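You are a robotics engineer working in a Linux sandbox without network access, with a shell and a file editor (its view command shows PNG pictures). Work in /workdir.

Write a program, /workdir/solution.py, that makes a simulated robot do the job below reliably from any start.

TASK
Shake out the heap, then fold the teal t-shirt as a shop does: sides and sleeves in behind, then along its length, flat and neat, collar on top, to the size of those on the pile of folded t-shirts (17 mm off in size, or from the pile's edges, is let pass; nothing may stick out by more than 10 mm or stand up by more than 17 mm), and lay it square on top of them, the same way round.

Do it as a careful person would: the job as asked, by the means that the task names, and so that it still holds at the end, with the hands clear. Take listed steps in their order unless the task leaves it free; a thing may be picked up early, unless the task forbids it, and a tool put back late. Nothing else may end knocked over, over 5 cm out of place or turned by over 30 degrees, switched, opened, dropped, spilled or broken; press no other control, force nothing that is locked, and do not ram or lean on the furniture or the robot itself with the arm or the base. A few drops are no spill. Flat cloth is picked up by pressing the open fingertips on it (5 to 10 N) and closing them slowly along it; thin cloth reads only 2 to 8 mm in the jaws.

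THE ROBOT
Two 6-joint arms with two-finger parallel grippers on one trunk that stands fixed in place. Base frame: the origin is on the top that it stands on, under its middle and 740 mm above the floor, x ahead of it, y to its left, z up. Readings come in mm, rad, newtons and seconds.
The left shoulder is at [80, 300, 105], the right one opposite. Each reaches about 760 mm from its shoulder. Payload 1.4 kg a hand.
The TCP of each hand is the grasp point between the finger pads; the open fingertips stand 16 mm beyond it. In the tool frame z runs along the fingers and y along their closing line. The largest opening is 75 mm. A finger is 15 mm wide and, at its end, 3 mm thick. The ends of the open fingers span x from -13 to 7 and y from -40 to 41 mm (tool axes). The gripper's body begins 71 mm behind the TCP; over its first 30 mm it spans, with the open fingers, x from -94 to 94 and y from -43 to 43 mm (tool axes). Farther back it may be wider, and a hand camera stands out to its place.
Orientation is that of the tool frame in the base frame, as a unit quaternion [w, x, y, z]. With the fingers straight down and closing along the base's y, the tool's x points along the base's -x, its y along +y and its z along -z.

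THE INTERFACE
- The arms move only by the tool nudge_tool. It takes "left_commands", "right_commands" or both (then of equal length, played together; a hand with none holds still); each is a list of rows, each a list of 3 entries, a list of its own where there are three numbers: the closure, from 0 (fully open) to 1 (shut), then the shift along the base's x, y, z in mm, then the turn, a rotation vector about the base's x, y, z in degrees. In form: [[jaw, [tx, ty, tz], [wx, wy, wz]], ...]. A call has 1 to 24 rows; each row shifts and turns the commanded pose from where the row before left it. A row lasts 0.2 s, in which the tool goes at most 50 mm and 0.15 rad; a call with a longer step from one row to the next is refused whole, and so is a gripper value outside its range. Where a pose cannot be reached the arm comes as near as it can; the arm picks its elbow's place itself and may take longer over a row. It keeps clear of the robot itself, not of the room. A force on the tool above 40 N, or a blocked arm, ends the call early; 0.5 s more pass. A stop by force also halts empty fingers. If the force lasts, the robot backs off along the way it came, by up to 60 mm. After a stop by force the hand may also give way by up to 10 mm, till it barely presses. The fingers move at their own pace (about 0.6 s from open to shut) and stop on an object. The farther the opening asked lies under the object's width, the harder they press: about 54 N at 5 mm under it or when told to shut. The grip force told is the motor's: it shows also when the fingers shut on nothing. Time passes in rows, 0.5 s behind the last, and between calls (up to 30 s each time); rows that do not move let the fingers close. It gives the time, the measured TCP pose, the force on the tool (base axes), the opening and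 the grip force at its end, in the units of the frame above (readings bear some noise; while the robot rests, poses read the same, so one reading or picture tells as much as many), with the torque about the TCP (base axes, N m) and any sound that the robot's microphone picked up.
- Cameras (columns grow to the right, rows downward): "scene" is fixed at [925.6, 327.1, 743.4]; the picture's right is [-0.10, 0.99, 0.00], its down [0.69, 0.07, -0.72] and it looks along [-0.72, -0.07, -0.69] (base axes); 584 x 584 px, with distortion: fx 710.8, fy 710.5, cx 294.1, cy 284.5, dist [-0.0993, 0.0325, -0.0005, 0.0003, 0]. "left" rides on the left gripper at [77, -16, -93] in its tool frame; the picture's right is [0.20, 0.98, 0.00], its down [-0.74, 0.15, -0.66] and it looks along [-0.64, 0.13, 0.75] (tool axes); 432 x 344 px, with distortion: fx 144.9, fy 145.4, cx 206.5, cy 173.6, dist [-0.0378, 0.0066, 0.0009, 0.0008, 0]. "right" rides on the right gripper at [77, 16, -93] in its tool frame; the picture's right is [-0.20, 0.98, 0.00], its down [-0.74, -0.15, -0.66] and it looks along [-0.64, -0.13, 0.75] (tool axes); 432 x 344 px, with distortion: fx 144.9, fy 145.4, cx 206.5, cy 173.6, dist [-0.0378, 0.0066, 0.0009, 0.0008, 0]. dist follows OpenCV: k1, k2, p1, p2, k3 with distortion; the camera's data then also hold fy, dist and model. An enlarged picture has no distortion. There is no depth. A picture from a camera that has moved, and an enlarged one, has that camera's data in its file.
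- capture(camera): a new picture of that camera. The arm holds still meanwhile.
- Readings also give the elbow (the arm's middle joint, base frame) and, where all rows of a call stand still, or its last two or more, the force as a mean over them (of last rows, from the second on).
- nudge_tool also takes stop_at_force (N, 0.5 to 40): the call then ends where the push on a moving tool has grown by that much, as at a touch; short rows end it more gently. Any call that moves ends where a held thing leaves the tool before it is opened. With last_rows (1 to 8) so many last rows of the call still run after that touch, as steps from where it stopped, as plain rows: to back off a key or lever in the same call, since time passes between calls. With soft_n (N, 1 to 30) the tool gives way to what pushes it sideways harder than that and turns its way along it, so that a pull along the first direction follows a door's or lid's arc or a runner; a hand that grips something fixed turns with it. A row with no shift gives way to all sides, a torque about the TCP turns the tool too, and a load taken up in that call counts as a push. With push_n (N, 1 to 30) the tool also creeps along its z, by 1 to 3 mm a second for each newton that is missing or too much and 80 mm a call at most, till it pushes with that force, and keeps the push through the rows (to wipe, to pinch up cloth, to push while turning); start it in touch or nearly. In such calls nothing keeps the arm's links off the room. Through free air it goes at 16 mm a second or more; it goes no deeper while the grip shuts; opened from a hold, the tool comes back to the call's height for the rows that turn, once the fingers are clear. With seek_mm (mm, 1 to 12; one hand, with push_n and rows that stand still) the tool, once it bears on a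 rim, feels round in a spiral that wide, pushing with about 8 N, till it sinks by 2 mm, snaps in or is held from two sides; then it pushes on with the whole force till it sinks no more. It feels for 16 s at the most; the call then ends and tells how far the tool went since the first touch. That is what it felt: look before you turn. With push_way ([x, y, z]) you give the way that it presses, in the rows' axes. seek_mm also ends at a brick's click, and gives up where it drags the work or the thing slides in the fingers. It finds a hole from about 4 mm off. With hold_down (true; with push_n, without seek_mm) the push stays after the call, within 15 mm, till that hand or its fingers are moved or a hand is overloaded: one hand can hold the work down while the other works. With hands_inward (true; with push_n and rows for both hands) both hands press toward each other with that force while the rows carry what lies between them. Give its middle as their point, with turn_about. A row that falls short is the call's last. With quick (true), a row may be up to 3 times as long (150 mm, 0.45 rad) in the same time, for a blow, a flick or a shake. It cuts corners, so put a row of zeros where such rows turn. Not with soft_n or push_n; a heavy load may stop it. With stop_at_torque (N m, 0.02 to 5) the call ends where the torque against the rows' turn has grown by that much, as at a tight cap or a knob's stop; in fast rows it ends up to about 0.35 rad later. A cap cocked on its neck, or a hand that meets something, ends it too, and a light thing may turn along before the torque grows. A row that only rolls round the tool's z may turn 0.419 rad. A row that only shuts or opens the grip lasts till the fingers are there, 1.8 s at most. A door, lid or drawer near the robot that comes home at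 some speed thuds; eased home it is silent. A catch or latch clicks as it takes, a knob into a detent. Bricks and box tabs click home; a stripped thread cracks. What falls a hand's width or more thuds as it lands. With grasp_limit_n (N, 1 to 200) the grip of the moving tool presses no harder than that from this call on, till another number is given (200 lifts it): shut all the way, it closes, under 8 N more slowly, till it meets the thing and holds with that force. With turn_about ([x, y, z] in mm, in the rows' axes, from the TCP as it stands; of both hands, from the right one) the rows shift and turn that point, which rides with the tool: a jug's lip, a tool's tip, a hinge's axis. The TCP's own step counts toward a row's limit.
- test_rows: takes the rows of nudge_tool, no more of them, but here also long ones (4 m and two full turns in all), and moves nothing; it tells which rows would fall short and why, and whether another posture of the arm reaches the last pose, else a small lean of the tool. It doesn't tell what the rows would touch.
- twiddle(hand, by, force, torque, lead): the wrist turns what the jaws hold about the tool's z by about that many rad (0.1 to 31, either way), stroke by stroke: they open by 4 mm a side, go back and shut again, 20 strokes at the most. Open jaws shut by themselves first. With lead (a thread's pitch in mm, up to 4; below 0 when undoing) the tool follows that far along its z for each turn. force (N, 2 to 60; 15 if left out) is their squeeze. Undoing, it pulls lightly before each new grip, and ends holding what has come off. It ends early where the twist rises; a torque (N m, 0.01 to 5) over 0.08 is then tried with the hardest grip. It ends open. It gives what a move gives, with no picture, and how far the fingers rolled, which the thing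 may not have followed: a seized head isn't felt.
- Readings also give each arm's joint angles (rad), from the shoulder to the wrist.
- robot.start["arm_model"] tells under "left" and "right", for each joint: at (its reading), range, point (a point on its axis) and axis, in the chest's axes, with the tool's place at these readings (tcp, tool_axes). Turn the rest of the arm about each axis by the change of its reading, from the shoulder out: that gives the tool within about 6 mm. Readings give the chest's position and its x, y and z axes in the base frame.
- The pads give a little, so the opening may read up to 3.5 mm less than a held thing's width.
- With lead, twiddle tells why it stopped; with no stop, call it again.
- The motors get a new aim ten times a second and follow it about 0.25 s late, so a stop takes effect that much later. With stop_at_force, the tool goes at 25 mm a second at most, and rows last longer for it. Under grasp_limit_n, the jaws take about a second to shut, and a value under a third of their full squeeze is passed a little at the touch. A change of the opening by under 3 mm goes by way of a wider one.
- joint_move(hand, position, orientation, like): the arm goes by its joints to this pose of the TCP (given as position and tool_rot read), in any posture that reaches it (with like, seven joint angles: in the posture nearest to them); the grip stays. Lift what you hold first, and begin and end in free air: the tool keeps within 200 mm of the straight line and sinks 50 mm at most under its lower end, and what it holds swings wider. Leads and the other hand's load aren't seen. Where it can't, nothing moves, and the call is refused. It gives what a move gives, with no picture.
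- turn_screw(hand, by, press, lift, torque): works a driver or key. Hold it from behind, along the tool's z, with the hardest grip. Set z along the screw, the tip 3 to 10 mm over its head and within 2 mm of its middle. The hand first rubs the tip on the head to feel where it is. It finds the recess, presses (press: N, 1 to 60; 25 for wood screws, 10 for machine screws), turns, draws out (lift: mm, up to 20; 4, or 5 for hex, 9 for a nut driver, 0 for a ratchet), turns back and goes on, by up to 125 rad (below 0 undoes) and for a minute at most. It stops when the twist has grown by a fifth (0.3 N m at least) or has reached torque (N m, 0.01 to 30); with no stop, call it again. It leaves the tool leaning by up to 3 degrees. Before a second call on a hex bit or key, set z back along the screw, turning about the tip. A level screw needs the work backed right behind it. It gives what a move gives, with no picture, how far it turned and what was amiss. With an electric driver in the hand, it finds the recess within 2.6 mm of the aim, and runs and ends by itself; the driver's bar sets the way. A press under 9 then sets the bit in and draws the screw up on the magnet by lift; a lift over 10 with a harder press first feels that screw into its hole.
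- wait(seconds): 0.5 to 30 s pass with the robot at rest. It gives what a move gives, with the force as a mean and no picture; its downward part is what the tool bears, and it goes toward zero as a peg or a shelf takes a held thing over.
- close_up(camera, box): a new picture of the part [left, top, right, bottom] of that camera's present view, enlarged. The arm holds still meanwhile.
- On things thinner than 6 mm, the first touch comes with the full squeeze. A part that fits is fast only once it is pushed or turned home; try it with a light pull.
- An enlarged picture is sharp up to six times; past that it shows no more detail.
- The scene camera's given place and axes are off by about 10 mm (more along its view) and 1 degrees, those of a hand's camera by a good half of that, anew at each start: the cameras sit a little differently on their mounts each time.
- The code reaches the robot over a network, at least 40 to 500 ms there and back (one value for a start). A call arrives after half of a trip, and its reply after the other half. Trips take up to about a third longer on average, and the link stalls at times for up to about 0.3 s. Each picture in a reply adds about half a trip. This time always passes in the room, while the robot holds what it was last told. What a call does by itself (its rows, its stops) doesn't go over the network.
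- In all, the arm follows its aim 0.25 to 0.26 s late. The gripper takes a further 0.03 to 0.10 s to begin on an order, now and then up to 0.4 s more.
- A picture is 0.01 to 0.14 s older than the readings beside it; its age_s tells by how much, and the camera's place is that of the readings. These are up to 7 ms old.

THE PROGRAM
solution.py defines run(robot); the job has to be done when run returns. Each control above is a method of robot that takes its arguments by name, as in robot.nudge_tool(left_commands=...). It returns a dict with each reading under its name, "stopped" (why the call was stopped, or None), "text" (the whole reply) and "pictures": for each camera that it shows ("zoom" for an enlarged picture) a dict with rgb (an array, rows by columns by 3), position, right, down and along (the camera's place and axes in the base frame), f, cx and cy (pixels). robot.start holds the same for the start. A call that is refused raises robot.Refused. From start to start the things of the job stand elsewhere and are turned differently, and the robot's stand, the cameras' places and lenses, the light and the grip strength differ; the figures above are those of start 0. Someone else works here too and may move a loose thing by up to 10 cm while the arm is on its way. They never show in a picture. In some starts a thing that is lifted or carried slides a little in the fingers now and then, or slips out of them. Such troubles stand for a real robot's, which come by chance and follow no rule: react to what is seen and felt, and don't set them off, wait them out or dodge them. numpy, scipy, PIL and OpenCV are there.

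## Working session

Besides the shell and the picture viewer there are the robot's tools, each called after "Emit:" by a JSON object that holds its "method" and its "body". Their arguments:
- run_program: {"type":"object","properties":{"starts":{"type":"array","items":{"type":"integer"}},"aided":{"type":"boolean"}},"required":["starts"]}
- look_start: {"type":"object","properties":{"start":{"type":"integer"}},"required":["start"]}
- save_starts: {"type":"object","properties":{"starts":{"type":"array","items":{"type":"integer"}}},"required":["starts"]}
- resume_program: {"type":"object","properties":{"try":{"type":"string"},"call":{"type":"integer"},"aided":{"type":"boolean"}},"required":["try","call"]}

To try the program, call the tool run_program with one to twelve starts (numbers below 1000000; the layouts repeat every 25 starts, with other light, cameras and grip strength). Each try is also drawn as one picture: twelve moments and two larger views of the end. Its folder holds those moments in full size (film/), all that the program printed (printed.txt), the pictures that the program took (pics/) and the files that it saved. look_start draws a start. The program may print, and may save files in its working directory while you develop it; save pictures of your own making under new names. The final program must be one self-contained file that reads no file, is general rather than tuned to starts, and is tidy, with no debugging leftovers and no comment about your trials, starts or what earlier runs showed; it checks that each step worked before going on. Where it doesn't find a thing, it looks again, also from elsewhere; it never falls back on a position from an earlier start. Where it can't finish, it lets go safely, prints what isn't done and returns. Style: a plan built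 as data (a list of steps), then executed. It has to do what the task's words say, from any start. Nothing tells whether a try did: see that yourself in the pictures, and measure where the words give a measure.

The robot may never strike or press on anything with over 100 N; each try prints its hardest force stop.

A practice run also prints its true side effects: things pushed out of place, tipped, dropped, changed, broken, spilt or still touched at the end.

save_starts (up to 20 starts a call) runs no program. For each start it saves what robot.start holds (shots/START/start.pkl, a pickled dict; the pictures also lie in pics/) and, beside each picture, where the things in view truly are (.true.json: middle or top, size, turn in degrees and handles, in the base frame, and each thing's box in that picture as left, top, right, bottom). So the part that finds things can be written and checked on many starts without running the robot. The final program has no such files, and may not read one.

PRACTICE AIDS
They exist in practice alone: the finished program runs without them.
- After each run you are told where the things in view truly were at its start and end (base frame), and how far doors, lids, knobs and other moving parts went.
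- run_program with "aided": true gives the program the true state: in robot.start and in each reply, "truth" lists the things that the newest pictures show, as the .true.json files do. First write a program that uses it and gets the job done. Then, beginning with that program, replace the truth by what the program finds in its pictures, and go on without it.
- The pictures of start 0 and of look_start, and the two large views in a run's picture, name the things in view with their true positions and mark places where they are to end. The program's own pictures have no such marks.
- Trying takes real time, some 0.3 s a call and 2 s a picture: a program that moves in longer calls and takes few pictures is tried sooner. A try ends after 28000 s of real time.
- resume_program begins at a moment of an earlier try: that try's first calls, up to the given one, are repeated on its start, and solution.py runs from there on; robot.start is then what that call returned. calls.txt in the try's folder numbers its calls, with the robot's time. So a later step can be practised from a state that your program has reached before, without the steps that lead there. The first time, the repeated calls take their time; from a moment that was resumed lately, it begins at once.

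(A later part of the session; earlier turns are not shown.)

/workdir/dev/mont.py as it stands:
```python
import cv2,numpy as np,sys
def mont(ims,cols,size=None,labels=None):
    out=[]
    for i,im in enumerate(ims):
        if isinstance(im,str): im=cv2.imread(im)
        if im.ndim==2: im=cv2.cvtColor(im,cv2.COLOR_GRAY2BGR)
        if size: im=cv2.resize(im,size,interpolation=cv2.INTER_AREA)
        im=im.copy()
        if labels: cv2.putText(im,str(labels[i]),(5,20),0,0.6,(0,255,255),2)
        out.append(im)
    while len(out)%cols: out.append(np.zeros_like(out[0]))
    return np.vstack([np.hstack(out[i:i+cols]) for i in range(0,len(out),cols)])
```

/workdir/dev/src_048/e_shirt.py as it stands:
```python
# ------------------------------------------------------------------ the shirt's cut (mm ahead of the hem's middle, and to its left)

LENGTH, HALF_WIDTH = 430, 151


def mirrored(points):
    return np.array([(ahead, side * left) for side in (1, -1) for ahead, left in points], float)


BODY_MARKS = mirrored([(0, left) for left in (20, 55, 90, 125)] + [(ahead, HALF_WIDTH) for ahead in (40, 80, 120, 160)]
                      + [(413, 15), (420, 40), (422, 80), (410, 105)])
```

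```bash
cd /workdir/dev; cat src/c_eyes.py src/d_things.py src/e_shirt.py
```

```text
# ------------------------------------------------------------------ seeing

CELL = 2.0                              # mm to a cell of the table's map; its columns run along x, its rows along y
MAP_CORNER = np.array([-100.0, -700.0])
MAP = MAP_CORNER + CELL * np.stack(np.meshgrid(np.arange(480), np.arange(700)), -1)
FINGER_APEX = np.array([5.5, 0.0, 16.0])                 # the point of the shut fingers, as their camera sees it
SPREADS = np.r_[np.radians([0.8, 0.8, 0.8, 2, 2, 2]), [3.5] * 3, [0.01] * 3]   # of joint offsets and camera mounts


def to_cells(points):
    return (np.asarray(points)[..., :2] - MAP_CORNER) / CELL


def filled(outline):
    cells = np.round(to_cells(outline) * 16).astype(np.int32)
    return cv2.fillPoly(np.zeros(MAP.shape[:2], np.uint8), [cells], 1, shift=4) > 0


def grown(mask, by):
    """The mask, grown by so many mm, or shrunk if that is below zero."""
    return depth_in(~mask) <= by if by > 0 else depth_in(mask) > -by


def depth_in(mask):
    """How many mm each cell lies inside the mask."""
    return cv2.distanceTransform(mask.astype(np.uint8), cv2.DIST_L2, 5) * CELL


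def agreed(shown, seen):
    """The cells that show something in every view that sees them."""
    return (shown | ~seen).all(0) & seen.any(0)


def outline_of(mask):
    """Outline of the mask's largest piece, in mm."""
    pieces = cv2.findContours(mask.astype(np.uint8), cv2.RETR_EXTERNAL, cv2.CHAIN_APPROX_NONE)[0]
    return MAP_CORNER + CELL * max(pieces, key=cv2.contourArea)[:, 0]


class View:
    """A picture of a hand's camera, with the joints as they read and the camera's place on the tool."""

    def __init__(self, hand, picture, joints, opening):
        self.hand, self.rgb, self.joints, self.opening = hand, picture['rgb'], joints, opening
        self.lens = np.array([[picture['f'], 0, picture['cx']], [0, picture.get('fy', picture['f']), picture['cy']], [0, 0, 1]])
        self.distortion = np.array(picture.get('dist', np.zeros(5)), float)
        tcp, axes, _ = chain(hand, joints)
        self.mount = axes.T @ (np.array(picture['position']) - tcp)
        self.aim = axes.T @ np.array([picture['right'], picture['down'], picture['along']]).T
        self.position, self.axes = self.pose(np.zeros(12))
        self.balls = []                 # of the arms, where they may hide the table

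    def pose(self, errors):
        """The camera's place and axes, given the joints' offsets and the errors of its mount."""
        tcp, axes, _ = chain(self.hand, self.joints + errors[:6])
        return tcp + axes @ (self.mount + errors[6:9]), axes @ self.aim @ Rotation.from_rotvec(errors[9:]).as_matrix()

    def rays(self, pixels):
        flat = cv2.undistortPoints(np.array(pixels, float).reshape(-1, 1, 2), self.lens, self.distortion)[:, 0]
        rays = np.c_[flat, np.ones(len(flat))]
        return rays / np.linalg.norm(rays, axis=1, keepdims=True)

    def hidden(self, x, y):
        """Whether the gripper hides these directions."""
        return (y > -0.17) & (np.abs(x) < self.opening / 190 + np.minimum(0.66, 0.19 + 0.74 * y))

    def pixels(self, points):
        """Where points show in the picture, and whether they do."""
        local = (points - self.position) @ self.axes
        x, y = (np.clip(local[..., i] / np.maximum(local[..., 2], 1e-3), -2, 2) for i in (0, 1))
        k1, k2, p1, p2, _ = self.distortion
        square = x * x + y * y
        scale = 1 + k1 * square + k2 * square ** 2
        bent = np.stack([x * scale + 2 * p1 * x * y + p2 * (square + 2 * x * x),
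                         y * scale + 2 * p2 * x * y + p1 * (square + 2 * y * y)], -1)
        pixels = bent * np.diag(self.lens)[:2] + self.lens[:2, 2]
        inside = (pixels > 1).all(-1) & (pixels < np.array(self.rgb.shape[1::-1]) - 2).all(-1)
        return pixels.astype(np.float32), inside & ~self.hidden(x, y)

    def from_above(self, height):
        """The logarithm of the picture, laid on the map at that height, and the cells that it shows."""
        pixels, seen = self.pixels(np.dstack([MAP, np.full(MAP.shape[:2], float(height))]))
        rays = np.dstack([MAP, np.full(MAP.shape[:2], float(height))])[seen] - self.position
        rays /= np.linalg.norm(rays, axis=1, keepdims=True)
        clear = np.ones(len(rays), bool)
        for centre, radius in self.balls:
            toward = centre - self.position
            clear &= rays @ toward < math.sqrt(max(0, toward @ toward - radius ** 2))
        seen[seen] = clear
        rgb = cv2.remap(self.rgb.astype(np.float32), pixels, None, cv2.INTER_LINEAR)
        return np.log(cv2.GaussianBlur(rgb, (0, 0), 0.7) + 8), seen


def matching_rays(views):
    """Rays (view, other view, ray, other ray) to the features that two views share."""
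    sift, features, found = cv2.SIFT_create(contrastThreshold=0.012), [], []
    for view in views:
        points, marks = sift.detectAndCompute(cv2.cvtColor(view.rgb, cv2.COLOR_RGB2GRAY), None)
        rays = view.rays([point.pt for point in points])
        free = ~view.hidden(rays[:, 0] / rays[:, 2], rays[:, 1] / rays[:, 2])
        features.append((rays[free], marks[free]))
    for i, j in itertools.combinations(range(len(views)), 2):
        for best, second in cv2.BFMatcher().knnMatch(features[i][1], features[j][1], k=2):
            first, other = features[i][0][best.queryIdx], features[j][0][best.trainIdx]
            if best.distance < 0.8 * second.distance and np.linalg.norm(first - other) > 0.04:
                found.append((i, j, first, other))
    return [np.array(column) for column in zip(*found)]


def apex_ray(views):
    """Ray to the point of the shut fingers: the dark wedge that stays in place through all the views."""
    view = views[0]
    tcp, axes, _ = chain(view.hand, view.joints)
    column, row = np.round(view.pixels(tcp + axes @ FINGER_APEX)[0]).astype(int)
    brightest = np.max([each.rgb.mean(2) for each in views], 0).astype(np.float32)
    down, across = np.mgrid[-8:17, -12:13]
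    wedge = np.clip(np.maximum(np.abs(across) - 1.8 - 0.33 * down, -down) + 0.5, 0, 1).astype(np.float32)
    scores = cv2.matchTemplate(brightest[row - 22:row + 31, column - 26:column + 27], wedge, cv2.TM_CCOEFF_NORMED)
    peak = cv2.minMaxLoc(cv2.resize(scores, None, fx=5, fy=5, interpolation=cv2.INTER_CUBIC))[3]
    return view.rays([(np.array(peak) - 2) / 5 + [column - 14, row - 14]])[0]


def calibrated(views):
    """For each hand, the errors of its joints and its camera's mount with which the views agree best."""
    first, second, rays, other_rays = matching_rays(views)
    shut = {hand: [view for view in views if view.hand == hand and view.opening < 5] for hand in HANDS}
    apex = {hand: apex_ray(shut[hand]) for hand in HANDS}

    def misfit(x):
        errors = dict(zip(HANDS, x[:24].reshape(2, 12) * SPREADS))
        places, axes = (np.array(part) for part in zip(*(view.pose(errors[view.hand]) for view in views)))
        axes = axes @ Rotation.from_rotvec(x[24:].reshape(-1, 3) * 0.003).as_matrix()
        base = places[second] - places[first]
        base /= np.linalg.norm(base, axis=1, keepdims=True) + 1
        a, b = np.einsum('nij,nj->ni', axes[first], rays), np.einsum('nij,nj->ni', axes[second], other_rays)
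        across, other_across = np.cross(base, a), np.cross(base, b)
        parts = [(across * b).sum(1) / np.sqrt((across ** 2 + other_across ** 2).sum(1) + 1e-3)]
        for hand in HANDS:
            view, error = shut[hand][0], errors[hand]
            ray = view.aim @ Rotation.from_rotvec(error[9:]).apply(apex[hand])
            parts.append(np.cross(ray, FINGER_APEX - view.mount - error[6:9]))
        return np.concatenate(parts)

    x = np.zeros(24 + 3 * len(views))
    unit = np.eye(len(x))
    for tolerance in np.repeat([0.05, 0.02, 0.008, 0.004, 0.002], 3):
        errors = misfit(x)
        slope = np.stack([(misfit(x + 1e-3 * step) - errors) / 1e-3 for step in unit], 1)
        weights = (tolerance / (tolerance ** 2 + errors ** 2)) ** 2
        weights[-6:] = 1
        x -= np.linalg.solve(slope.T @ (slope * weights[:, None]) + unit, slope.T @ (weights * errors) + x)
    trace('calibration', len(rays), (np.abs(errors) < 0.003).sum(), np.round(x[:24], 1), np.abs(x[24:]).max().round(1))  #dev
    return dict(zip(HANDS, x[:24].reshape(2, 12) * SPREADS))


def wood_of(views):
    """Logarithm of the table top's colour: the commonest warm one within reach."""
    samples = []
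    for view in views:
        tone, seen = view.from_above(0)
        tone = tone[seen & (np.linalg.norm(MAP - [400, 0], axis=-1) < 300)]
        samples.append(tone[tone[:, 0] > tone[:, 1] + 0.12])
    return np.median(np.concatenate(samples), 0)


class Eyes:
    """The cameras on the hands."""

    def __init__(self, arms):
        self.arms, self.robot = arms, arms.robot
        self.errors = {hand: np.zeros(12) for hand in HANDS}
        self.wood = {}

    def view(self, hand, picture):
        arms = self.arms
        view = View(hand, picture, arms.measured(hand) - arms.offset[hand], arms.opening(hand))
        view.position, view.axes = view.pose(self.errors[hand])
        for arm in HANDS:
            balls = list(zip(chain(arm, arms.measured(arm))[2], RADII))
            view.balls += [(BASE[arm] - 40 * UP, 70)] + (balls[:10] if arm == hand else balls)
        return view

    def look(self, hand):
        return self.view(hand, self.robot.capture(camera=hand)['pictures'][hand])

    def look_closely(self, view, points):
        """An enlarged picture of the part of a view that holds the points."""
        pixels, size = view.pixels(points)[0], np.array(view.rgb.shape[1::-1])
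        low = np.clip(pixels.min(0), 0, size - 40)
        high = np.clip(pixels.max(0), low + 39, size)
        reply = self.robot.close_up(camera=view.hand, box=[int(edge) for edge in (*low, *high)])
        return self.view(view.hand, reply['pictures']['zoom'])

    def colours(self, views, height):
        """For each view and cell at that height, how much redder, yellower and lighter than the wood; NaN if unseen."""
        maps = []
        for view in views:
            tone, seen = view.from_above(height)
            red, green, blue = np.moveaxis(np.where(seen[..., None], tone - self.wood[view.hand], np.nan), -1, 0)
            maps.append([red - green, green - blue, green])
        return np.moveaxis(np.array(maps), 1, 0)

    def calibrate(self):
        """Look around from several postures and work out how the joints and the cameras are off. Gives the views."""
        arms = self.arms
        views = [self.look(hand) for hand in HANDS]
        arms.anchor()
        for yaws in ((-0.65, -0.25), (-0.2, 0.2), (0.25, 0.65)):
            arms.travel({hand: lookout(hand, yaw) for hand, yaw in zip(HANDS, yaws)}, SHUT)
            views += [self.look(hand) for hand in HANDS]
        working = {hand: (np.array([330.0, -130.0 * MIRROR[hand], 150.0]), 25 * MIRROR[hand], 10) for hand in HANDS}
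        arms.travel(arms.planner.stance(arms.joints, working, 30)[0])
        views += [self.look(hand) for hand in HANDS]
        self.errors = calibrated(views)
        for view in views:
            view.position, view.axes = view.pose(self.errors[view.hand])
        for hand in HANDS:
            arms.offset[hand] = self.errors[hand][:6]
            arms.joints[hand] = arms.joints[hand] + arms.offset[hand]
            self.wood[hand] = wood_of([view for view in views if view.hand == hand])
        return views[2:8]
# ------------------------------------------------------------------ the things on the table

def signed_depth(mask):
    """How many mm each cell lies inside the mask's edge; below zero outside it."""
    return np.where(mask, depth_in(mask) - CELL / 2, CELL / 2 - depth_in(~mask))


def sample(field, points):
    """A map's values at points of any leading shape."""
    cells = np.moveaxis(to_cells(points), -1, 0)
    return map_coordinates(field.astype(np.float32), cells[::-1].reshape(2, -1), order=1, mode='nearest').reshape(cells.shape[1:])


def free_top(eyes, views):
    """The part of the table that is bare, or has only the shirt on it."""
    red, yellow, _ = eyes.colours(views, 0)
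    bare = ((np.abs(red) < 0.12) & (np.abs(yellow) < 0.14)) | ((red < -0.5) & (yellow > -0.5))
    top = grown(grown(2 * bare.sum(0) > np.isfinite(red).sum(0), 24), -36)
    clear = np.min([np.linalg.norm(MAP - BASE[hand][:2], axis=-1) for hand in HANDS], 0) > 100
    return grown(filled(outline_of(top)), 12) & clear & (MAP[..., 0] > 70)


def box_of(mask, angle):
    """Middle, length and width of the mask along about that direction, from its straight sides."""
    points = outline_of(mask)
    for _ in range(3):
        frame = Frame(points.mean(0), angle)
        along, across = frame.local(points).T
        middle = np.abs(along - (along.min() + along.max()) / 2) < 0.36 * np.ptp(along)
        sides = [middle & (sign * across > 0) for sign in (1, -1)]
        angle += math.degrees(np.mean([np.polyfit(along[side], across[side], 1)[0] for side in sides]))
    left, right = (np.median(across[side]) for side in sides)
    back, front = np.percentile(along, [4, 99.5])
    return Frame(frame((back + front) / 2, (left + right) / 2), angle), front - back + CELL, left - right + CELL


class Pile:
    """The folded shirts: the height of the top one's edge, its size, and a frame in its middle that points to the collar."""

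    def __init__(self, eyes, views, height=None):
        def warmth(z):
            red, yellow, _ = eyes.colours(views, z)
            return red + yellow

        def agreement(z):
            shown = warmth(z) / half
            both = near & (np.isfinite(shown).sum(0) > 1)
            return (agreed(shown > 1, np.isfinite(shown)) & both).sum() / (1 + ((shown > 1).any(0) & both).sum())

        warm = warmth(height or 30)
        core = grown(2 * (warm > 0.22).sum(0) > np.isfinite(warm).sum(0), -24)
        if core.sum() * CELL ** 2 < 6000:
            raise Trouble('the pile is not in sight')
        core = filled(outline_of(core))
        near = grown(core, 70)
        half = np.array([np.nanmedian(np.r_[each[core], 0.5]) for each in warm])[:, None, None] / 2
        self.height = height or max(range(20, 56, 4), key=agreement)
        warm = warmth(self.height)
        self.mask = filled(outline_of(agreed(warm > half, np.isfinite(warm)) & near))
        _, (first, second), angle = cv2.minAreaRect(outline_of(self.mask).astype(np.float32))
        angle += 90 * (second > first)
        frame, length, width = box_of(self.mask, angle)
        ends = frame.local(MAP[self.mask])
        ends = ends[np.abs(ends[:, 0]) > length / 2 - 14, 0]
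        self.frame, self.length, self.width = box_of(self.mask, frame.angle + 180 * (np.sign(ends).sum() > 0))

    def distance(self, points):
        """How far points lie outside the pile."""
        beyond = np.concatenate([np.abs(self.frame.local(points)) - [self.length / 2 + 8, self.width / 2 + 8],
                                 points[..., 2:] - self.height - 8], -1)
        return np.linalg.norm(np.maximum(beyond, 0), axis=-1) + np.minimum(beyond.max(-1), 0)


class Cloth:
    """The teal shirt as the views show it from above."""

    def __init__(self, eyes, views, height):
        red, yellow, light = eyes.colours(views, height)
        seen = np.isfinite(red)
        teal = agreed((red < -0.36) & (yellow > -0.5), seen) & grown(agreed((red < -0.5) & (yellow > -0.5), seen), 6)
        if grown(teal, -6).sum() * CELL ** 2 < 4000:
            raise Trouble('the shirt is not in sight')
        whole = outline_of(grown(grown(teal, -4), 24))
        hull = grown(filled(cv2.convexHull(whole.astype(np.float32))[:, 0]), -24)
        paler = agreed((red < -0.14) | ((yellow > 0.3) & (red < 0.02)), seen) & hull
        self.outline = outline_of(grown(grown(teal | paler, -3), 3) & grown(hull, 12))
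        self.mask = filled(self.outline)
        self.depth = signed_depth(self.mask)
        self.area, self.middle = self.mask.sum() * CELL ** 2, MAP[self.mask].mean(0)
        self.whole = not (grown(self.mask, 8) & ~seen.any(0)).any()
        printed = grown(grown(paler & agreed(red > -0.45, seen) & (self.depth > 10), -5), 5)
        self.print = MAP[printed].mean(0) if printed.sum() * CELL ** 2 > 2000 else None

    def footing(self, spots, yaw):
        """How far inside the cloth both half-open fingertips stand at these spots, for a ridge along yaw."""
        return np.min([sample(self.depth, spots + Frame((0, 0), yaw)(along, across)[:2])
                       for along in (-7, 7) for across in (-19, 19)], 0)

    def hold_near(self, point, yaw, margin=8):
        """The place nearest to the point where the fingers can pinch a ridge along yaw."""
        spots = MAP[self.depth > 0]
        lack = np.maximum(0, margin - self.footing(spots, yaw))
        return spots[(np.linalg.norm(spots - point[:2], axis=1) + 8 * lack).argmin()]

    def ends(self):
        """The two points of the outline that lie farthest apart."""
        hull = cv2.convexHull(self.outline.astype(np.float32))[:, 0].astype(float)
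        return max(itertools.combinations(hull, 2), key=lambda pair: np.linalg.norm(pair[0] - pair[1]))

    def fitted(self, frame, points):
        """The frame, moved so that its points lie on the outline, and how far inside it each of them then lies."""
        def misfit(x):
            return sample(self.depth, Frame(x[:2], x[2] / 4).place(points))

        x = np.array([*frame.origin[:2], 4 * frame.angle])
        for tolerance in np.repeat([25, 10, 4], 4):
            errors = misfit(x)
            slope = np.stack([(misfit(x + step) - misfit(x - step)) / 4 for step in 2 * np.eye(3)], 1)
            weights = 1 / (1 + (errors / tolerance) ** 2)
            x -= np.linalg.solve(slope.T @ (slope * weights[:, None]) + 0.05 * np.eye(3), slope.T @ (weights * errors))
        return Frame(x[:2], x[2] / 4), misfit(x)
# ------------------------------------------------------------------ how the shirt lies
# The shirt's frame has its origin between the collar's points and looks away from the hem. Marks are (ahead, left) in mm.

HALF_WIDTH, SLEEVE_SPAN, PRINT_AT = 155, 470, -155
SHORTEST = 380                          # from the hem to the collar's points, for the shirt to count as laid out


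def mirrored(marks):
    """Marks on the left side, and back again on the right side."""
    return np.array([(ahead, side * left) for side in (1, -1) for ahead, left in marks[::side]], float)


COLLAR_MARKS = mirrored([(-9, 15), (-3, 42), (-11, 70)])


def hem_marks(half):
    return mirrored([(0, left) for left in (15, 45, 75, 105)] + [(ahead, half) for ahead in (35, 60, 85, 110)])


def extent(cloth, frame, half=70):
    """Where the cloth begins and ends along the frame's axis."""
    ahead, left = frame.local(cloth.outline).T
    near = ahead[np.abs(left) < half]
    return (np.percentile(near, 15), near.max()) if len(near) else (0, 0)


def hem_of(cloth):
    """A frame on the hem's middle and half the hem's width, if the hem and both its corners lie flat."""
    found = []
    for angle in range(0, 360, 4):
        ahead, left = Frame((0, 0), angle).local(cloth.outline).T
        back = np.percentile(ahead, 3)
        sides = left[(ahead > back + 35) & (ahead < back + 100)]
        if ahead.max() - back > 220 and abs(np.ptp(sides) / 2 - HALF_WIDTH) < 18:
            half = np.ptp(sides) / 2 - 3
            frame = Frame(Frame((0, 0), angle)(back, (sides.min() + sides.max()) / 2), angle)
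            found.append((np.abs(sample(cloth.depth, frame.place(hem_marks(half)))).mean(), half, frame))
    if found:
        _, half, frame = min(found, key=lambda option: option[0])
        frame, misfit = cloth.fitted(frame, hem_marks(half))
        trace('  hem?', round(half), _f(misfit))  #dev
        if np.percentile(np.abs(misfit), 85) < 9:
            return frame, half
    return None


def flat_shirt(cloth):
    """The shirt's frame, if it lies flat from the hem to the collar, either way up."""
    hem = hem_of(cloth)
    if hem:
        frame, half = hem
        length = extent(cloth, frame)[1]
        sides = mirrored([(ahead - length, half) for ahead in (40, 80, 120)])
        shirt, misfit = cloth.fitted(Frame(frame(length), frame.angle),
                                     np.r_[COLLAR_MARKS, mirrored([(-25, 98), (-38, 124)]), sides])
        trace('  flat?', round(length), _f(misfit), cloth.print is not None and _f(shirt.local(cloth.print)))  #dev
        if length > SHORTEST and np.percentile(np.abs(misfit), 80) < 12:
            return shirt
    return None


def face_up(cloth, shirt):
    """Whether the print shows in its place on the chest."""
    return cloth.print is not None and (np.abs(shirt.local(cloth.print) - [PRINT_AT, 0]) < [40, 24]).all()
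```

```bash
cd /workdir/dev; cat src/f_bench.py src/g_job.py src/h_run.py
```

```text
# ------------------------------------------------------------------ handling cloth

NEAREST, FARTHEST = 200, 590            # from its base, where a hand works well on the table


def other(hand):
    return HANDS[hand == 'left']


def resting(hand):
    return lookout(hand, -0.6 * MIRROR[hand])


def straining(hand, points, farthest=FARTHEST):
    """A cost for working at these points: small within easy reach, large beyond it."""
    toward = np.asarray(points)[..., :2] - BASE[hand][:2]
    reach = np.linalg.norm(toward, axis=-1)
    return (np.maximum(0, reach - farthest) ** 2 + 0.002 * (reach - 400) ** 2
            + 0.5 * np.maximum(0, NEAREST - reach) ** 2 + 0.5 * np.maximum(0, 70 - toward[..., 0]) ** 2)


def abreast(poses):
    """Ways for both hands through poses (x, y, z, bearing from the right hand to the left one, span)."""
    poses = np.array(poses, float)
    across = np.array([heading(angle) * span / 2 for angle, span in poses[:, 3:]])
    return {'left': poses[:, :3] + across, 'right': poses[:, :3] - across}


def pose_of(points):
    across = points['left'] - points['right']
    return np.array([*(points['left'] + points['right']) / 2, 90 + wrap(bearing(across) - 90), np.linalg.norm(across[:2])])


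class Bench:
    """The table as last seen, and the ways in which the hands pick cloth up from it and lay it down."""

    def __init__(self, robot):
        self.arms = Arms(robot)
        self.planner, self.eyes = self.arms.planner, Eyes(self.arms)
        self.top = self.pile = self.cloth = None

    def overlook(self, place):
        """Views from high up on both sides of a place."""
        yaws = {hand: math.radians(bearing(level(place) - BASE[hand])) - 0.5 * MIRROR[hand] for hand in HANDS}
        self.arms.travel({hand: lookout(hand, np.clip(yaws[hand], -0.65, 0.65)) for hand in HANDS}, SHUT)
        if any(self.arms.holds(hand) for hand in HANDS):
            raise Trouble('cloth hangs on a finger')
        return [self.eyes.look(hand) for hand in HANDS]

    def enlarged(self, views, mask, height):
        outline = outline_of(grown(mask, 35))
        return [self.eyes.look_closely(view, np.c_[outline, np.full(len(outline), height)]) for view in views]

    def find_cloth(self, place, height=4):
        """Look at the shirt, first where it should be, and from other places until all of it is seen."""
        views = []
        for spot in (place, (400, 350), (400, -350), (400, 0)):
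            views += self.overlook(spot)
            try:
                cloth = Cloth(self.eyes, views, height)
            except Trouble:
                continue
            if cloth.whole:
                close = self.enlarged(views if len(views) == 2 else self.overlook(cloth.middle), cloth.mask, height)
                self.cloth = Cloth(self.eyes, close, height)
                self.cloth = self.cloth if self.cloth.whole else cloth
                record(self, close, height)  #dev
                return self.cloth
        raise Trouble('the shirt is not in sight')

    def find_pile(self):
        views = self.overlook(self.pile.frame.origin)
        rough = Pile(self.eyes, views, self.pile.height)
        views = self.enlarged(views, rough.mask, rough.height)
        self.pile = self.planner.pile = Pile(self.eyes, views, rough.height)
        keep('pile', views=[view.__dict__ for view in views], wood=self.eyes.wood, height=rough.height)  #dev
        return self.pile

    def lying_at(self, point):
        """The height at which cloth is pinched at this point of the table or of the pile."""
        return level(point, self.pile.height + 14 if self.pile.distance(level(point)) < -5 else 2)

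    def place_for(self, angles, outline, points):
        """The frame in which the outline lies on the free table and each (hand, ahead, left, farthest) is in reach.

        The angles that it may have come with costs of their own."""
        room = signed_depth(self.top & ~grown(self.pile.mask, 20))
        origins = MAP[::5, ::5][room[::5, ::5] > 0]
        edge = np.concatenate([np.linspace(a, b, 4, endpoint=False) for a, b in zip(outline, np.roll(outline, -1, 0))])
        best = []
        for angle, cost in angles.items():
            turn = Frame((0, 0), angle)
            cost += 0.3 * (np.maximum(0, 10 - sample(room, origins[:, None] + turn.place(edge))) ** 2).sum(1)
            for hand, ahead, left, farthest in points:
                spots = origins + turn(ahead, left)[:2]
                cost += straining(hand, spots, farthest)
                cost += 0.1 * np.maximum(0, 60 - self.pile.distance(np.c_[spots, np.zeros(len(spots))])) ** 2
            best.append((Frame(origins[cost.argmin()], angle), cost.min()))
        frame, cost = min(best, key=lambda option: option[1])
        trace('  place', _f(frame.origin[:2]), round(frame.angle), 'cost', round(cost)); mark(frame.place(outline), (255, 255, 0), True)  #dev
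        return frame

    def pinch(self, grips, ways, leans=None, jaw=HALF_OPEN, force=6, rows=5, least=EMPTY, swing=30, inward=0):
        """Pinch up the cloth at the grips ({hand: (point, ridge yaw)}), in a stance that suits the ways to come.

        The hands come `inward` mm nearer to their middle while they shut."""
        arms, hands = self.arms, list(grips)
        idle = {hand: resting(hand) for hand in HANDS if hand not in grips}
        posture, cost = self.planner.best_stance(dict(arms.joints, **idle), grips, ways, leans, swing)
        trace('  stance', round(cost), describe(posture, hands)); mark([grip[0] for grip in grips.values()])  #dev
        points = {hand: grips[hand][0] for hand in hands}
        middle = np.mean(list(points.values()), 0)
        outward = {hand: (point - middle) / (np.linalg.norm(point - middle) + 1) for hand, point in points.items()}
        high, *above = (self.planner.shifted(posture, {hand: points[hand] + apart * outward[hand] + up * UP for hand in hands})
                        for apart, up in ((25, 130), (5, 75), (0, 45), (0, 32)))
        arms.travel(high, jaw)
        self.check_unmoved(points)
        arms.play([{hand: stage[hand] for hand in hands} for stage in above])
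        for extra in (0, 4):
            arms.press({hand: points[hand] for hand in hands}, force + extra)
            arms.shut({hand: -inward * outward[hand] for hand in hands}, force + extra, rows)
            hands = [hand for hand in hands if arms.opening(hand) < least]
            if not hands:
                return
            arms.play([{hand: above[-1][hand] for hand in hands}] * 2, jaw)
        raise Trouble('the fingers caught too little cloth')

    def check_unmoved(self, points):
        red = self.eyes.colours([self.eyes.look(hand) for hand in points], max(point[2] for point in points.values()))[0]
        near = np.min([np.linalg.norm(MAP - point[:2], axis=-1) for point in points.values()], 0) < 110
        expected = red[:, near & (self.cloth.depth > 12)]
        if (np.abs(expected) < 0.05).sum() > 0.15 * np.isfinite(expected).sum() + 30:
            raise Trouble('the shirt has moved')

    def carry(self, ways, **manner):
        """Move what the hands hold, and see that they still hold it."""
        self.arms.carry(ways, **manner)
        if not all(self.arms.holds(hand) for hand in ways):
            raise Trouble('the cloth slipped out')

    def let_go(self):
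        """Lower whatever hangs from the hands onto the free table, open them and raise them."""
        arms = self.arms
        arms.anchor()
        for hand in HANDS:
            if arms.tip(hand)[2] < 110:
                arms.release([hand], jaw=min(HALF_OPEN, arms.jaw[hand]))
        holding = [hand for hand in HANDS if arms.holds(hand)]
        if not holding:
            return
        middle = np.mean([arms.tip(hand) for hand in holding], 0)
        room = signed_depth(self.top & ~self.pile.mask)
        spots = MAP[room > min(190, room.max() - 10)]
        spot = level(spots[sum(straining(hand, spots) for hand in holding).argmin()])
        if len(holding) == 2:
            span = pose_of({hand: arms.tip(hand) for hand in HANDS})[4]
            arms.carry(abreast([[*spot[:2], height, 90, span] for height in (middle[2], 50)]), 30)
        else:
            hand = holding[0]
            arms.travel({other(hand): resting(other(hand))})
            arms.travel({hand: self.planner.stance(arms.joints, {hand: (spot + 250 * UP, bearing(spot - BASE[hand]), 0)}, 30)[0][hand]})
            arms.carry({hand: [spot + 50 * UP]}, 30)
        arms.release(holding, jaw=WIDE_OPEN)
        arms.carry({hand: [arms.tip(hand) + 100 * UP] for hand in holding}, 45)
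# ------------------------------------------------------------------ the job

Step = collections.namedtuple('Step', 'name needs act')     # needs() gives what act works on, or None


def distance(first, second):
    return np.linalg.norm(first[:2] - second[:2])


class Job(Bench):
    """The steps by which the shirt gets from the heap onto the pile."""

    def __init__(self, robot):
        super().__init__(robot)
        self.side = 1                   # 1 where the pile lies to the right of the free table, else -1
        self.laid = None                # the frame in which the last step left the cloth, and how many hands held it

    def survey(self):
        views = self.eyes.calibrate()
        self.top = free_top(self.eyes, views)
        self.pile = self.planner.pile = Pile(self.eyes, views)
        self.side = 1 if self.pile.frame.origin[1] < 0 else -1
        keep('survey', top=self.top, pile=dict(self.pile.__dict__, frame=(self.pile.frame.origin, self.pile.frame.angle)), errors=self.eyes.errors, wood=self.eyes.wood)  #dev
        trace(_time.ctime(), 'pile', _f(self.pile.frame.origin), round(self.pile.frame.angle), round(self.pile.length), round(self.pile.width), self.pile.height)  #dev
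        self.find_cloth(Cloth(self.eyes, views, 4).middle)

    def creases(self):
        """For the hand at the collar and the one at the hem, how far the side creases lie from the shirt's axis."""
        return dict(zip(HANDS[::self.side], (self.pile.width / 2 + V['collar'], self.pile.width / 2 + V['hem'])))

    # what the steps need to see

    def face_down(self):
        shirt = flat_shirt(self.cloth)
        return shirt if shirt and self.cloth.print is None else None

    def loose_end(self):
        """The end to hang the cloth from: of a shirt that lies face down, the sleeve that turns it over."""
        cloth, shirt = self.cloth, self.face_down()
        if shirt:
            return cloth.outline[(shirt.local(cloth.outline) @ [0.2, self.side]).argmax()]
        last = self.laid[0].origin if self.laid else cloth.middle
        return max(cloth.ends(), key=lambda end: distance(end, last))

    def far_corners(self):
        """Two corners to spread the cloth by: its ends, or what hung lowest and the end that is farther from that."""
        cloth = self.cloth
        if self.face_down():
            return None
        if self.laid and self.laid[1] == 2:
            ahead, left = self.laid[0].local(cloth.outline).T
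            lowest = cloth.outline[ahead.argmin()]
            corners = lowest, max(cloth.outline[[left.argmin(), left.argmax()]], key=lambda end: distance(end, lowest))
        else:
            corners = cloth.ends()
        return corners if distance(*corners) > 380 else None

    def hem(self):
        return None if self.face_down() else hem_of(self.cloth)

    def along_crease(self, shirt, side):
        """Grips at both ends of the crease on that side of the shirt."""
        (collar_hand, collar), (hem_hand, hem) = self.creases().items()
        spots = shirt.place(np.linspace((0, side * collar), (-450, side * hem), 226))
        footing = self.cloth.footing(spots, shirt.angle)
        if (footing > 12).sum() < 150:
            return None
        return {collar_hand: (level(spots[footing > 5][0], 2), shirt.angle), hem_hand: (level(spots[footing > 12][-1], 2), shirt.angle)}

    def first_crease(self):
        shirt = flat_shirt(self.cloth)
        return self.along_crease(shirt, self.side) if shirt and face_up(self.cloth, shirt) else None

    def folded_side(self, sides):
        """The shirt's frame, if it lies face up with these sides folded in along their creases."""
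        collar, hem = self.creases().values()
        edges = np.concatenate([np.linspace((0, side * (collar + 4)), (-450, side * (hem + 4)), 16)[2:13] for side in sides])
        shirt, misfit = self.cloth.fitted(self.laid[0], np.r_[edges, COLLAR_MARKS])
        trace('  sides?', _f(shirt.origin[:2]), round(shirt.angle), _f(misfit), _f(extent(self.cloth, shirt)), self.cloth.print is not None and _f(shirt.local(self.cloth.print)))  #dev
        neat = np.percentile(np.abs(misfit), 90) < 18 and np.ptp(extent(self.cloth, shirt)) > SHORTEST - 10
        return shirt if neat and face_up(self.cloth, shirt) else None

    def second_crease(self):
        shirt = self.laid and self.folded_side([self.side])
        return shirt and self.along_crease(shirt, -self.side)

    def strip(self):
        return self.laid and self.folded_side([1, -1])

    def on_pile(self):
        """How the folded shirt's edges lie against the pile's, if all of them are near enough."""
        local = self.pile.frame.local(self.cloth.outline)
        beyond = np.array([-local.min(0), local.max(0)]) - [self.pile.length / 2, self.pile.width / 2]
        trace('RESULT back,right,front,left', _f(beyond.ravel()), 'pile', round(self.pile.length), round(self.pile.width), self.pile.height); mark(outline_of(self.pile.mask), (255, 128, 0), True); final_look(self)  #dev
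        return beyond if np.abs(beyond).max() < 40 else None

    # the steps

    def string_out(self, end):
        """Hang the cloth from one end and lay it out in a line: its lowest corner becomes the other end."""
        hand = min(HANDS, key=lambda each: straining(each, end) + 600 * (MIRROR[each] == self.side))
        yaw = bearing(level(end) - BASE[hand])
        point = self.lying_at(self.cloth.hold_near(end, yaw))
        far_hand = other(hand)
        angles = {angle: 0.0 for angle in range(0, 360, 10) if MIRROR[hand] * heading(angle)[1] < -0.3}
        frame = self.place_for(angles, mirrored([(20, 40), (-150, 90), (-450, 90)]),
                               [(hand, 0, 0, FARTHEST), (hand, -430, 0, FARTHEST), (far_hand, -430, 0, 560)])
        above = (level(self.cloth.middle) + frame(-400)) / 2
        reach = level(above - BASE[hand])
        above += reach * (np.clip(np.linalg.norm(reach), 300, 480) / np.linalg.norm(reach) - 1)
        lift, lay = [point + 50 * UP, above + 590 * UP], [frame(-430, 0, 490), frame(-30, 0, 50), frame(0, 0, 15)]
        self.pinch({hand: (point, yaw)}, {hand: lift}, swing=10)
        for way in (lift, lay):
            turn = bearing(way[-1] - BASE[hand]) - bearing(self.arms.tip(hand) - BASE[hand])
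            self.carry({hand: way}, step=36, turn=turn)
        self.arms.release([hand])
        self.find_cloth(frame(-230))
        return frame, 1

    def hang_and_lay(self, grips, span, path, angles, outline, later, shake=False, **manner):
        """Let the cloth hang taut between both hands, and lay it down along a path of (ahead, up) in a frame.

        That frame is chosen among the angles, for the outline and for the points that the hands must reach later."""
        way = 1 if heading(next(iter(angles)))[0] > 0 else -1
        ends = [(hand, ahead, -way * MIRROR[hand] * span / 2, farthest) for hand in HANDS
                for ahead, farthest in ((0, 620), (path[0][0], 670))]
        frame = self.place_for(angles, outline, ends + later)
        lay = np.array([[*frame(ahead, 0, up), 90 + wrap(frame.angle + 90 * way - 90), span] for ahead, up in path])
        first, last = pose_of({hand: grip[0] for hand, grip in grips.items()}), lay[0] + [0, 0, 35, 0, 0]
        lift = [first + [0, 0, 45, 0, 0]]
        for share in (0.15, 0.4, 0.7, 1):
            pose = first + (last - first) * share
            pose[:2] += (self.cloth.middle - (first[:2] + last[:2]) / 2) * 2 * share * (1 - share)
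            pose[2] = last[2] * min(1, 0.25 + 1.7 * share)
            lift.append(pose)
        self.pinch(grips, abreast([*lift, *lay]), **manner)
        self.carry(abreast(lift), step=30)
        glance(self)  #dev
        taut = distance(*(fingertips(hand, self.arms.measured(hand)) for hand in HANDS))
        last[4] = lay[:, 4] = min(span, taut + 14)
        if shake:
            self.shake(last)
        self.carry(abreast(lay), step=24)
        self.arms.release(HANDS)
        self.find_cloth(frame(path[0][0] / 2))
        return frame

    def shake(self, pose):
        still = {hand: self.arms.joints[hand] for hand in HANDS}
        raised = self.planner.route(still, abreast([pose + [0, 0, 70, 0, -10]]), 200)[0][-1]
        self.arms.play([raised, raised, still, still] * 2, quick=True)

    def shared_out(self, corners):
        """Two corners, for the left hand and the right one."""
        def cost(pair):
            crossing = max(0, abs(wrap(bearing(pair[0] - pair[1]) - 90)) - 90)
            return sum(straining(hand, corner, 630) for hand, corner in zip(HANDS, pair)) + 5 * crossing ** 2

        return min(itertools.permutations(corners), key=cost)

    def spread(self, corners):
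        """Shake the cloth by two corners and lay it out toward the robot."""
        corners = self.shared_out(corners)
        yaw = bearing(corners[0] - corners[1])
        points = [self.lying_at(self.cloth.hold_near(corner, yaw)) for corner in corners]
        span = max(distance(*corners) + 10, SLEEVE_SPAN) - sum(map(distance, points, corners))
        lower_corners = [(hand, -290, MIRROR[hand] * 130, FARTHEST) for hand in HANDS]
        frame = self.hang_and_lay({hand: (point, yaw) for hand, point in zip(HANDS, points)}, span,
                                  [(-310, 325), (-35, 45), (0, 10)], dict.fromkeys(range(140, 221, 5), 0.0),
                                  mirrored([(10, span / 2), (-100, 160), (-310, 160)]), lower_corners, shake=True)
        return frame, 2

    def spread_from_hem(self, hem):
        """Hang the shirt from the corners of its hem and lay it out with the collar toward the robot."""
        hem, half = hem
        ahead, inset, yaw, inward = (14, 28, hem.angle, 14) if V['hem_grip'] else (24, 16, hem.angle + 90, 0)
        points = self.shared_out([hem(ahead, side * (half - inset), 2) for side in (1, -1)])
        span, length = 2 * (half - inset - inward) + 8, 425 - ahead
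        collar_hand, hem_hand = HANDS[::self.side]
        crease_ends = [(collar_hand, 35 - length, -90 * self.side, FARTHEST), (hem_hand, -5, -90 * self.side, 605)]
        self.hang_and_lay({hand: (point, yaw) for hand, point in zip(HANDS, points)}, span,
                          [(-length, length + 15), (-35, 45), (0, 10)], dict.fromkeys(range(-30, 31, 3), 0.0),
                          mirrored([(20, 150), (-190, 155), (-290, 190), (-length, 70)]), crease_ends, inward=inward)

    def fold_first_side(self, grips):
        """Hang the shirt from the line of one crease and lay it down onto the side that hangs beyond it."""
        side, half = self.side, self.pile.width / 2
        span = distance(grips['left'][0], grips['right'][0]) + 14
        best = bearing([math.copysign(0.64, self.pile.frame.ahead[0]), 0.77 * side])
        angles = {best + 90 * side + turn: 1.0 * turn ** 2 for turn in range(-30, 31, 3)}
        next_crease = [(hand, 25 - 2 * half, MIRROR[hand] * span / 2, FARTHEST) for hand in HANDS]
        outline = np.array([(25, 205), (-210, 205), (-220, 0), (-280, -110), (-210, -190), (25, -215)]) * [1, side]
        frame = self.hang_and_lay(grips, span, [(-265, 320), (-250, 255), (-35, 45), (0, 8)], angles, outline, next_crease)
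        return Frame(frame(25 - half, -side * (span / 2 + 30)), frame.angle - 90 * side), 0

    def fold_second_side(self, grips):
        """Lift the other crease over the shirt and lay it back, so that the side slides in behind."""
        collar_hand, hem_hand = HANDS[::self.side]
        lift, lay = {}, {}
        for hand, stretch, rise in ((collar_hand, 7, V['rise']), (hem_hand, -7, 75)):
            crease = Frame(*grips[hand])
            lift[hand], lay[hand] = ([crease(stretch, self.side * inward, up) for inward, up in way]
                                     for way in ([(20, 30), (rise, rise)], [(rise - 20, rise - 22), (25, 32), (0, 8)]))
        self.pinch(grips, {hand: lift[hand] + lay[hand] for hand in HANDS})
        self.carry(lift, step=20)
        glance(self)  #dev
        self.carry(lay, step=15)
        self.arms.release(HANDS)
        self.find_cloth(self.laid[0](-215), 6)
        return self.laid

    def fold_onto_pile(self, shirt):
        """Lift the strip by its middle, so that it hangs doubled, and lay it on the pile with the collar's half on top."""
        pile = self.find_pile()
        way = 1 if shirt.ahead[0] < 0 else -1
        crease, top = V['crease'] - pile.length, pile.height + 20
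        grips = {hand: (shirt(crease, way * MIRROR[hand] * V['half'], 3), shirt.angle + 90) for hand in HANDS}
        first = pose_of({hand: grips[hand][0] for hand in HANDS}) + [0, 0, 0, 0, 4]
        line = first[3] + wrap(pile.frame.angle - shirt.angle)
        lay = [[*pile.frame(ahead - pile.length / 2, 0, top + up), line, first[4]]
               for ahead, up in ((243, 222), (233, 200), (68, 50), (24, 18))]
        lift = [first + [0, 0, 60, 0, 0], *np.linspace(first + [0, 0, top + 222, 0, 0], lay[0], 3)]
        leans = [0, 25 * way, 40 * way]
        self.pinch(grips, abreast(lift + lay[1:]), [0] * 4 + leans, WIDE_OPEN, 9, 12, 4.5, 60)
        self.carry(abreast(lift[:2]), step=20)
        scene_zoom(self.arms.robot, [shirt(i - 215, j, z) for i in (-150, 150) for j in (-170, 170) for z in (0, 300)])  #dev
        self.carry(abreast(lift[2:]), step=20)
        glance(self)  #dev
        self.carry(abreast(lay[1:]), step=13, leans=leans)
        trace('   ', describe(self.arms.joints)); glance(self)  #dev
        self.arms.release(HANDS, dict.fromkeys(HANDS, -45 * pile.frame.ahead + 8 * UP))
        self.find_cloth(pile.frame.origin, top + 8)

    def recover(self):
        """After a trouble: let go, and look at the shirt anew."""
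        for _ in range(4):
            try:
                self.let_go()
                return self.find_cloth(self.cloth.middle)
            except Trouble as trouble:
                print('still in trouble:', trouble)
                trace('TROUBLE again', trouble)  #dev
        raise Trouble('the hands and the shirt could not be put in order')
MOST_STEPS = 30


def carry_out(job, plan):
    """Always take the latest step of the plan that the shirt is ready for; folds only in their order."""
    taken = []
    while len(taken) < MOST_STEPS:
        latest = max(3, taken[-1] + 1 if taken else 0)
        if len(taken) > 2 and len(set(taken[-3:])) == 1 and taken[-1] > 0:
            latest = 0
        index, subject = next((i, subject) for i in range(latest, -1, -1) if (subject := plan[i].needs()) is not None)
        if plan[index].act is None:
            return True
        if out_of_time(taken, index): return False  #dev
        print(plan[index].name)
        trace('OP', plan[index].name, 'min', round((_time.time() - _T0) / 60))  #dev
        taken.append(index)
        try:
            job.laid = plan[index].act(subject)
        except Trouble as trouble:
            print('trouble:', trouble)
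            trace('TROUBLE', trouble); glance(job)  #dev
            job.recover()
    return False


def run(robot):
    job = Job(robot)
    plan = [Step('string the heap out', job.loose_end, job.string_out),
            Step('shake it out by two corners', job.far_corners, job.spread),
            Step('lay it flat from its hem', job.hem, job.spread_from_hem),
            Step('fold the first side in behind', job.first_crease, job.fold_first_side),
            Step('fold the second side in behind', job.second_crease, job.fold_second_side),
            Step('fold it along its length onto the pile', job.strip, job.fold_onto_pile),
            Step('done', job.on_pile, None)]
    try:
        job.survey()
        done = carry_out(job, plan)
    except Trouble as trouble:
        print('giving up:', trouble)
        done = False
    print('The teal shirt lies folded on the pile.' if done else 'Not done: the teal shirt is not neatly folded on the pile.')
```

```bash
cd /workdir/dev; cat mock.py; cat /tmp/mk1.py; cat see.py tops.py lg.sh
```

```text
# kinematic stand-in that draws a flat picture of the table; only to catch slips in the code
import sys,os,glob,runpy,pickle,time; sys.path.insert(0,'/workdir/dev')
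import numpy as np, cv2, math
from scipy.spatial.transform import Rotation as Rot
import built as B
from built import *
from scipy.optimize import least_squares
def jn(hand,a):
    sign=MIRROR[hand]; return np.array([sign*a[0],a[1],a[3],a[4],sign*(a[5]-math.pi/2),sign*a[6]])
class Mock:
    class Refused(Exception): pass
    def __init__(s,cloths,pile=((278,-161),134)):
        s.st=pickle.load(open('/workdir/shots/8/start.pkl','rb')); s.q={h:jn(h,s.st[h+'_joint angles']) for h in HANDS}; s.jaw=dict.fromkeys(HANDS,0.); s.t=0; s.cloths=cloths; s.n=0; s.held=False
        s.p={h:chain(h,s.q[h])[:2] for h in HANDS}; s.mount={h:View(h,s.st['pictures'][h],s.q[h],75) for h in HANDS}; s.pile=Frame(*pile); s.start=s.out(); s.start['pictures']=s.st['pictures']; s.worst=99
    def out(s):
        r=dict(text='',stopped=None,time_s=round(s.t,1))
        for h in HANDS:
            q,g=s.q[h],MIRROR[h]; r[h+'_joint angles']=[g*q[0],q[1],0,q[2],q[3],g*q[4]+math.pi/2,g*q[5]]; r[h+'_opening']=round(max(75*(1-s.jaw[h]),6.5 if s.held else 0),1); r[h+'_force']=[0,0,0]
        return r
    def solve(s,h):
        p,R=s.p[h]
        def f(q): t,A,_=chain(h,q); return np.r_[t-p,200*Rot.from_matrix(A@R.T).as_rotvec()]
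        s.q[h]=least_squares(f,s.q[h],method='lm').x
    def nudge_tool(s,left_commands=None,right_commands=None,quick=False,**k):
        for i in range(len(left_commands or right_commands)):
            for h,c in(('left',left_commands),('right',right_commands)):
                if not c: continue
                j,d,w=c[i]; assert len(c)<=24 and 0<=j<=1 and np.linalg.norm(d)<=50*(3 if quick else 1) and np.radians(np.linalg.norm(w))<=.15*(3 if quick else 1),(j,d,w)
                s.p[h]=(s.p[h][0]+d,Rot.from_rotvec(w,degrees=True).as_matrix()@s.p[h][1]); s.solve(h)
                if j==1 and s.jaw[h]<1 and s.p[h][0][2]<45: s.held=True
                if j<1 and s.jaw[h]==1 and s.held: s.held=False; s.n=min(s.n+1,len(s.cloths)-1)
                s.jaw[h]=j
            s.worst=min(s.worst,gaps(*[chain(h,s.q[h])[2] for h in HANDS]).min())
        s.t+=.7+.2*len(left_commands or right_commands); return s.out()
    def joint_move(s,hand,position,orientation,like=None): s.q[hand]=jn(hand,like); s.p[hand]=chain(hand,s.q[hand])[:2]; return s.out()
    def wait(s,seconds): return s.out()
    def draw(s,h):
        d=dict(s.st['pictures'][h]); m=s.mount[h]; t,R,_=chain(h,s.q[h]); P=t+R@m.mount; A=R@m.aim; d.update(position=P,right=A[:,0],down=A[:,1],along=A[:,2])
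        v,u=np.mgrid[:344,:432]; r=m.rays(np.c_[u.ravel(),v.ravel()])@A.T; r[:,2]=np.minimum(r[:,2],-1e-3); im=np.zeros((344,432,3),np.uint8)+np.uint8([150,150,150])
        def lay(mask,z,col):
            c=to_cells(P+r*((z-P[2])/r[:,2])[:,None]).reshape(344,432,2).astype(np.float32); im[cv2.remap(mask.astype(np.uint8),c,None,0)>0]=col
        lay((MAP.sum(-1)<990)&(MAP[...,0]-MAP[...,1]<650)&(np.linalg.norm(MAP-[60,300],axis=-1)>90)&(np.linalg.norm(MAP-[150,580],axis=-1)>130),0,(150,110,84))
        lay(filled(s.pile.place([(-108,87),(92,87),(108,49),(100,0),(108,-49),(92,-87),(-108,-87)])),32,(230,130,70))
        o,sun=s.cloths[s.n]; lay(filled(o),4,(70,130,135))
        if sun is not None: lay(np.linalg.norm(MAP-sun[:2],axis=-1)<25,4,(230,200,80))
        d['rgb']=im; return d
    def capture(s,camera): return dict(pictures={camera:s.draw(camera) if camera!='scene' else s.st['pictures']['scene']})
    def close_up(s,camera,box): return dict(pictures={'zoom':s.draw(camera) if camera!='scene' else None})
def go(cloths,**k):
    os.makedirs('/tmp/mock_start8',exist_ok=True); os.chdir('/tmp/mock_start8'); os.system('rm -f *'); open('log.txt','w')
    B.calibrated=lambda views:{h:np.zeros(12) for h in HANDS}; m=Mock(cloths,**k); t=time.time(); B.run(m); print('mock ok',round(time.time()-t),'s, robot',round(m.t),'s, least gap',round(m.worst))
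if __name__=='__main__':
    F=Frame((411,220),90); go([(F.place([(-218,92),(218,92),(218,-92),(-218,-92)]),F(80)),(Frame((278,-161),134).place([(-110,92),(110,92),(110,-92),(-110,-92)]),None)])
import sys; sys.path.insert(0,'/workdir/dev')
from mock import *
half=[(0,0),(0,151),(235,150),(215,200),(320,235),(395,150),(430,62),(412,0)]; T=np.array(half+[(a,-b) for a,b in half[-2:0:-1]],float)
def st(F,poly,sun=None): return (F.place(poly),None if sun is None else F(*sun))
which=sys.argv[1]; pile={'a':((278,-161),134),'b':((208,-90),138),'c':((244,-122),107),'d':((257,-171),152)}[sys.argv[2]]
Fs=Frame((200,210),0) if which=='P' else Frame((520,60),130); Ft=Frame((215,210),0); F1=Frame((490,-30),110)
strip=np.array([(0,92),(430,92),(430,-92),(0,-92)]); halfway=T.copy(); halfway[:,1]=np.maximum(T[:,1],-92)
cl=[st(Frame((490,146),0),[(-90,0),(0,110),(90,0),(0,-120)]),st(Frame((300,420),-60),[(0,20),(400,80),(500,0),(400,-60),(0,-20)]),st(Frame((540,200),0),[(0,260),(-320,90),(0,-260)]),st(Ft,T*[.8,1]),st(Fs,T,(300,0)),st(F1,halfway,(300,0)),st(F1,strip,(300,0)),st(Frame(*pile),strip*[.5,1]-[108,0],(0,0))]
mid=lambda k:(np.array([cl[k][0].mean(0)]*4),cl[k][0].mean(0)+1)
tr=[mid(0),mid(1),(np.array([[540,460],[450,200],[540,-60],[220,290.]]),np.array([400,200.])),(Ft.place([(0,151),(0,-151),(256,235),(256,-235)]),Ft(300)[:2]),(Fs.place([(0,151),(0,-151),(320,235),(320,-235)]),Fs(412)[:2])]
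B.teal=lambda job:tr[job.arms.robot.n]; B.print_faces_away=lambda job:which=='P'
go(cl,pile=pile)
import sys,glob; sys.path.insert(0,'/workdir/dev')
from mont import *
import os
run=sys.argv[1]
d=sorted(glob.glob('/workdir/runs/%s*'%run))[-1] if run!='last' else sorted(glob.glob('/workdir/runs/*'))[-1]
pat=sys.argv[2] if len(sys.argv)>2 else '*'
cols=int(sys.argv[3]) if len(sys.argv)>3 else 3
H=int(sys.argv[4]) if len(sys.argv)>4 else 450
fs=[f for p in pat.split(',') for f in sorted(glob.glob(d+'/pics/'+p+'.png')+glob.glob(d+'/'+p+'.png')+glob.glob(d+'/'+p+'.jpg')) if '/000_' not in f and 'film.png' not in f]
if len(sys.argv)>5:
    a,b=sys.argv[5].split(':'); fs=fs[int(a) if a else None:int(b) if b else None]
ims=[]
for f in fs:
    im=cv2.imread(f); k=H/max(im.shape[:2]); im=cv2.resize(im,None,fx=k,fy=k,interpolation=cv2.INTER_AREA if k<1 else cv2.INTER_CUBIC); ims.append(im)
h=max(i.shape[0] for i in ims); w=max(i.shape[1] for i in ims)
ims=[cv2.copyMakeBorder(i,0,h-i.shape[0],0,w-i.shape[1],0) for i in ims]
cv2.imwrite('/workdir/dev/m1.png',mont(ims,cols,None,[os.path.basename(f)[:-4] for f in fs])); print(d,len(fs))
import sys,glob,os; sys.path.insert(0,'/workdir/dev')
from mont import *
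run=sys.argv[1]; S=sys.argv[2].split(','); w=int(sys.argv[3]) if len(sys.argv)>3 else 300; rows=[]
for s in S:
    d=f'/workdir/runs/{run}_start{s}'; d=d if glob.glob(d+'/top*') else f'/workdir/data/{run}/{s}'
    fs=sorted(glob.glob(d+'/top*.png')); rows.append([(cv2.imread(f)[30:330,60:440],f'{s}:{f[-7:-4]}') for f in fs])
n=int(sys.argv[4]) if len(sys.argv)>4 else max(map(len,rows)); ims=[]; lab=[]
for r in rows:
    r=r+[(np.zeros((10,10,3),np.uint8),'')]*(-len(r)%n); ims+=[a for a,b in r]; lab+=[b for a,b in r]
cv2.imwrite('/workdir/dev/m1.png',mont(ims,n,(w,int(w*300/380)),lab))
cd /workdir; date; d=$(ls -d runs/* | tail -1); grep -v '^  roll\|^  gap\|^jump\|^over\|^hover\|^up \|^clear' $d/log.txt | cut -c1-170; tail -1 $d/calls.txt; cat $d/printed.txt | tail -5
```

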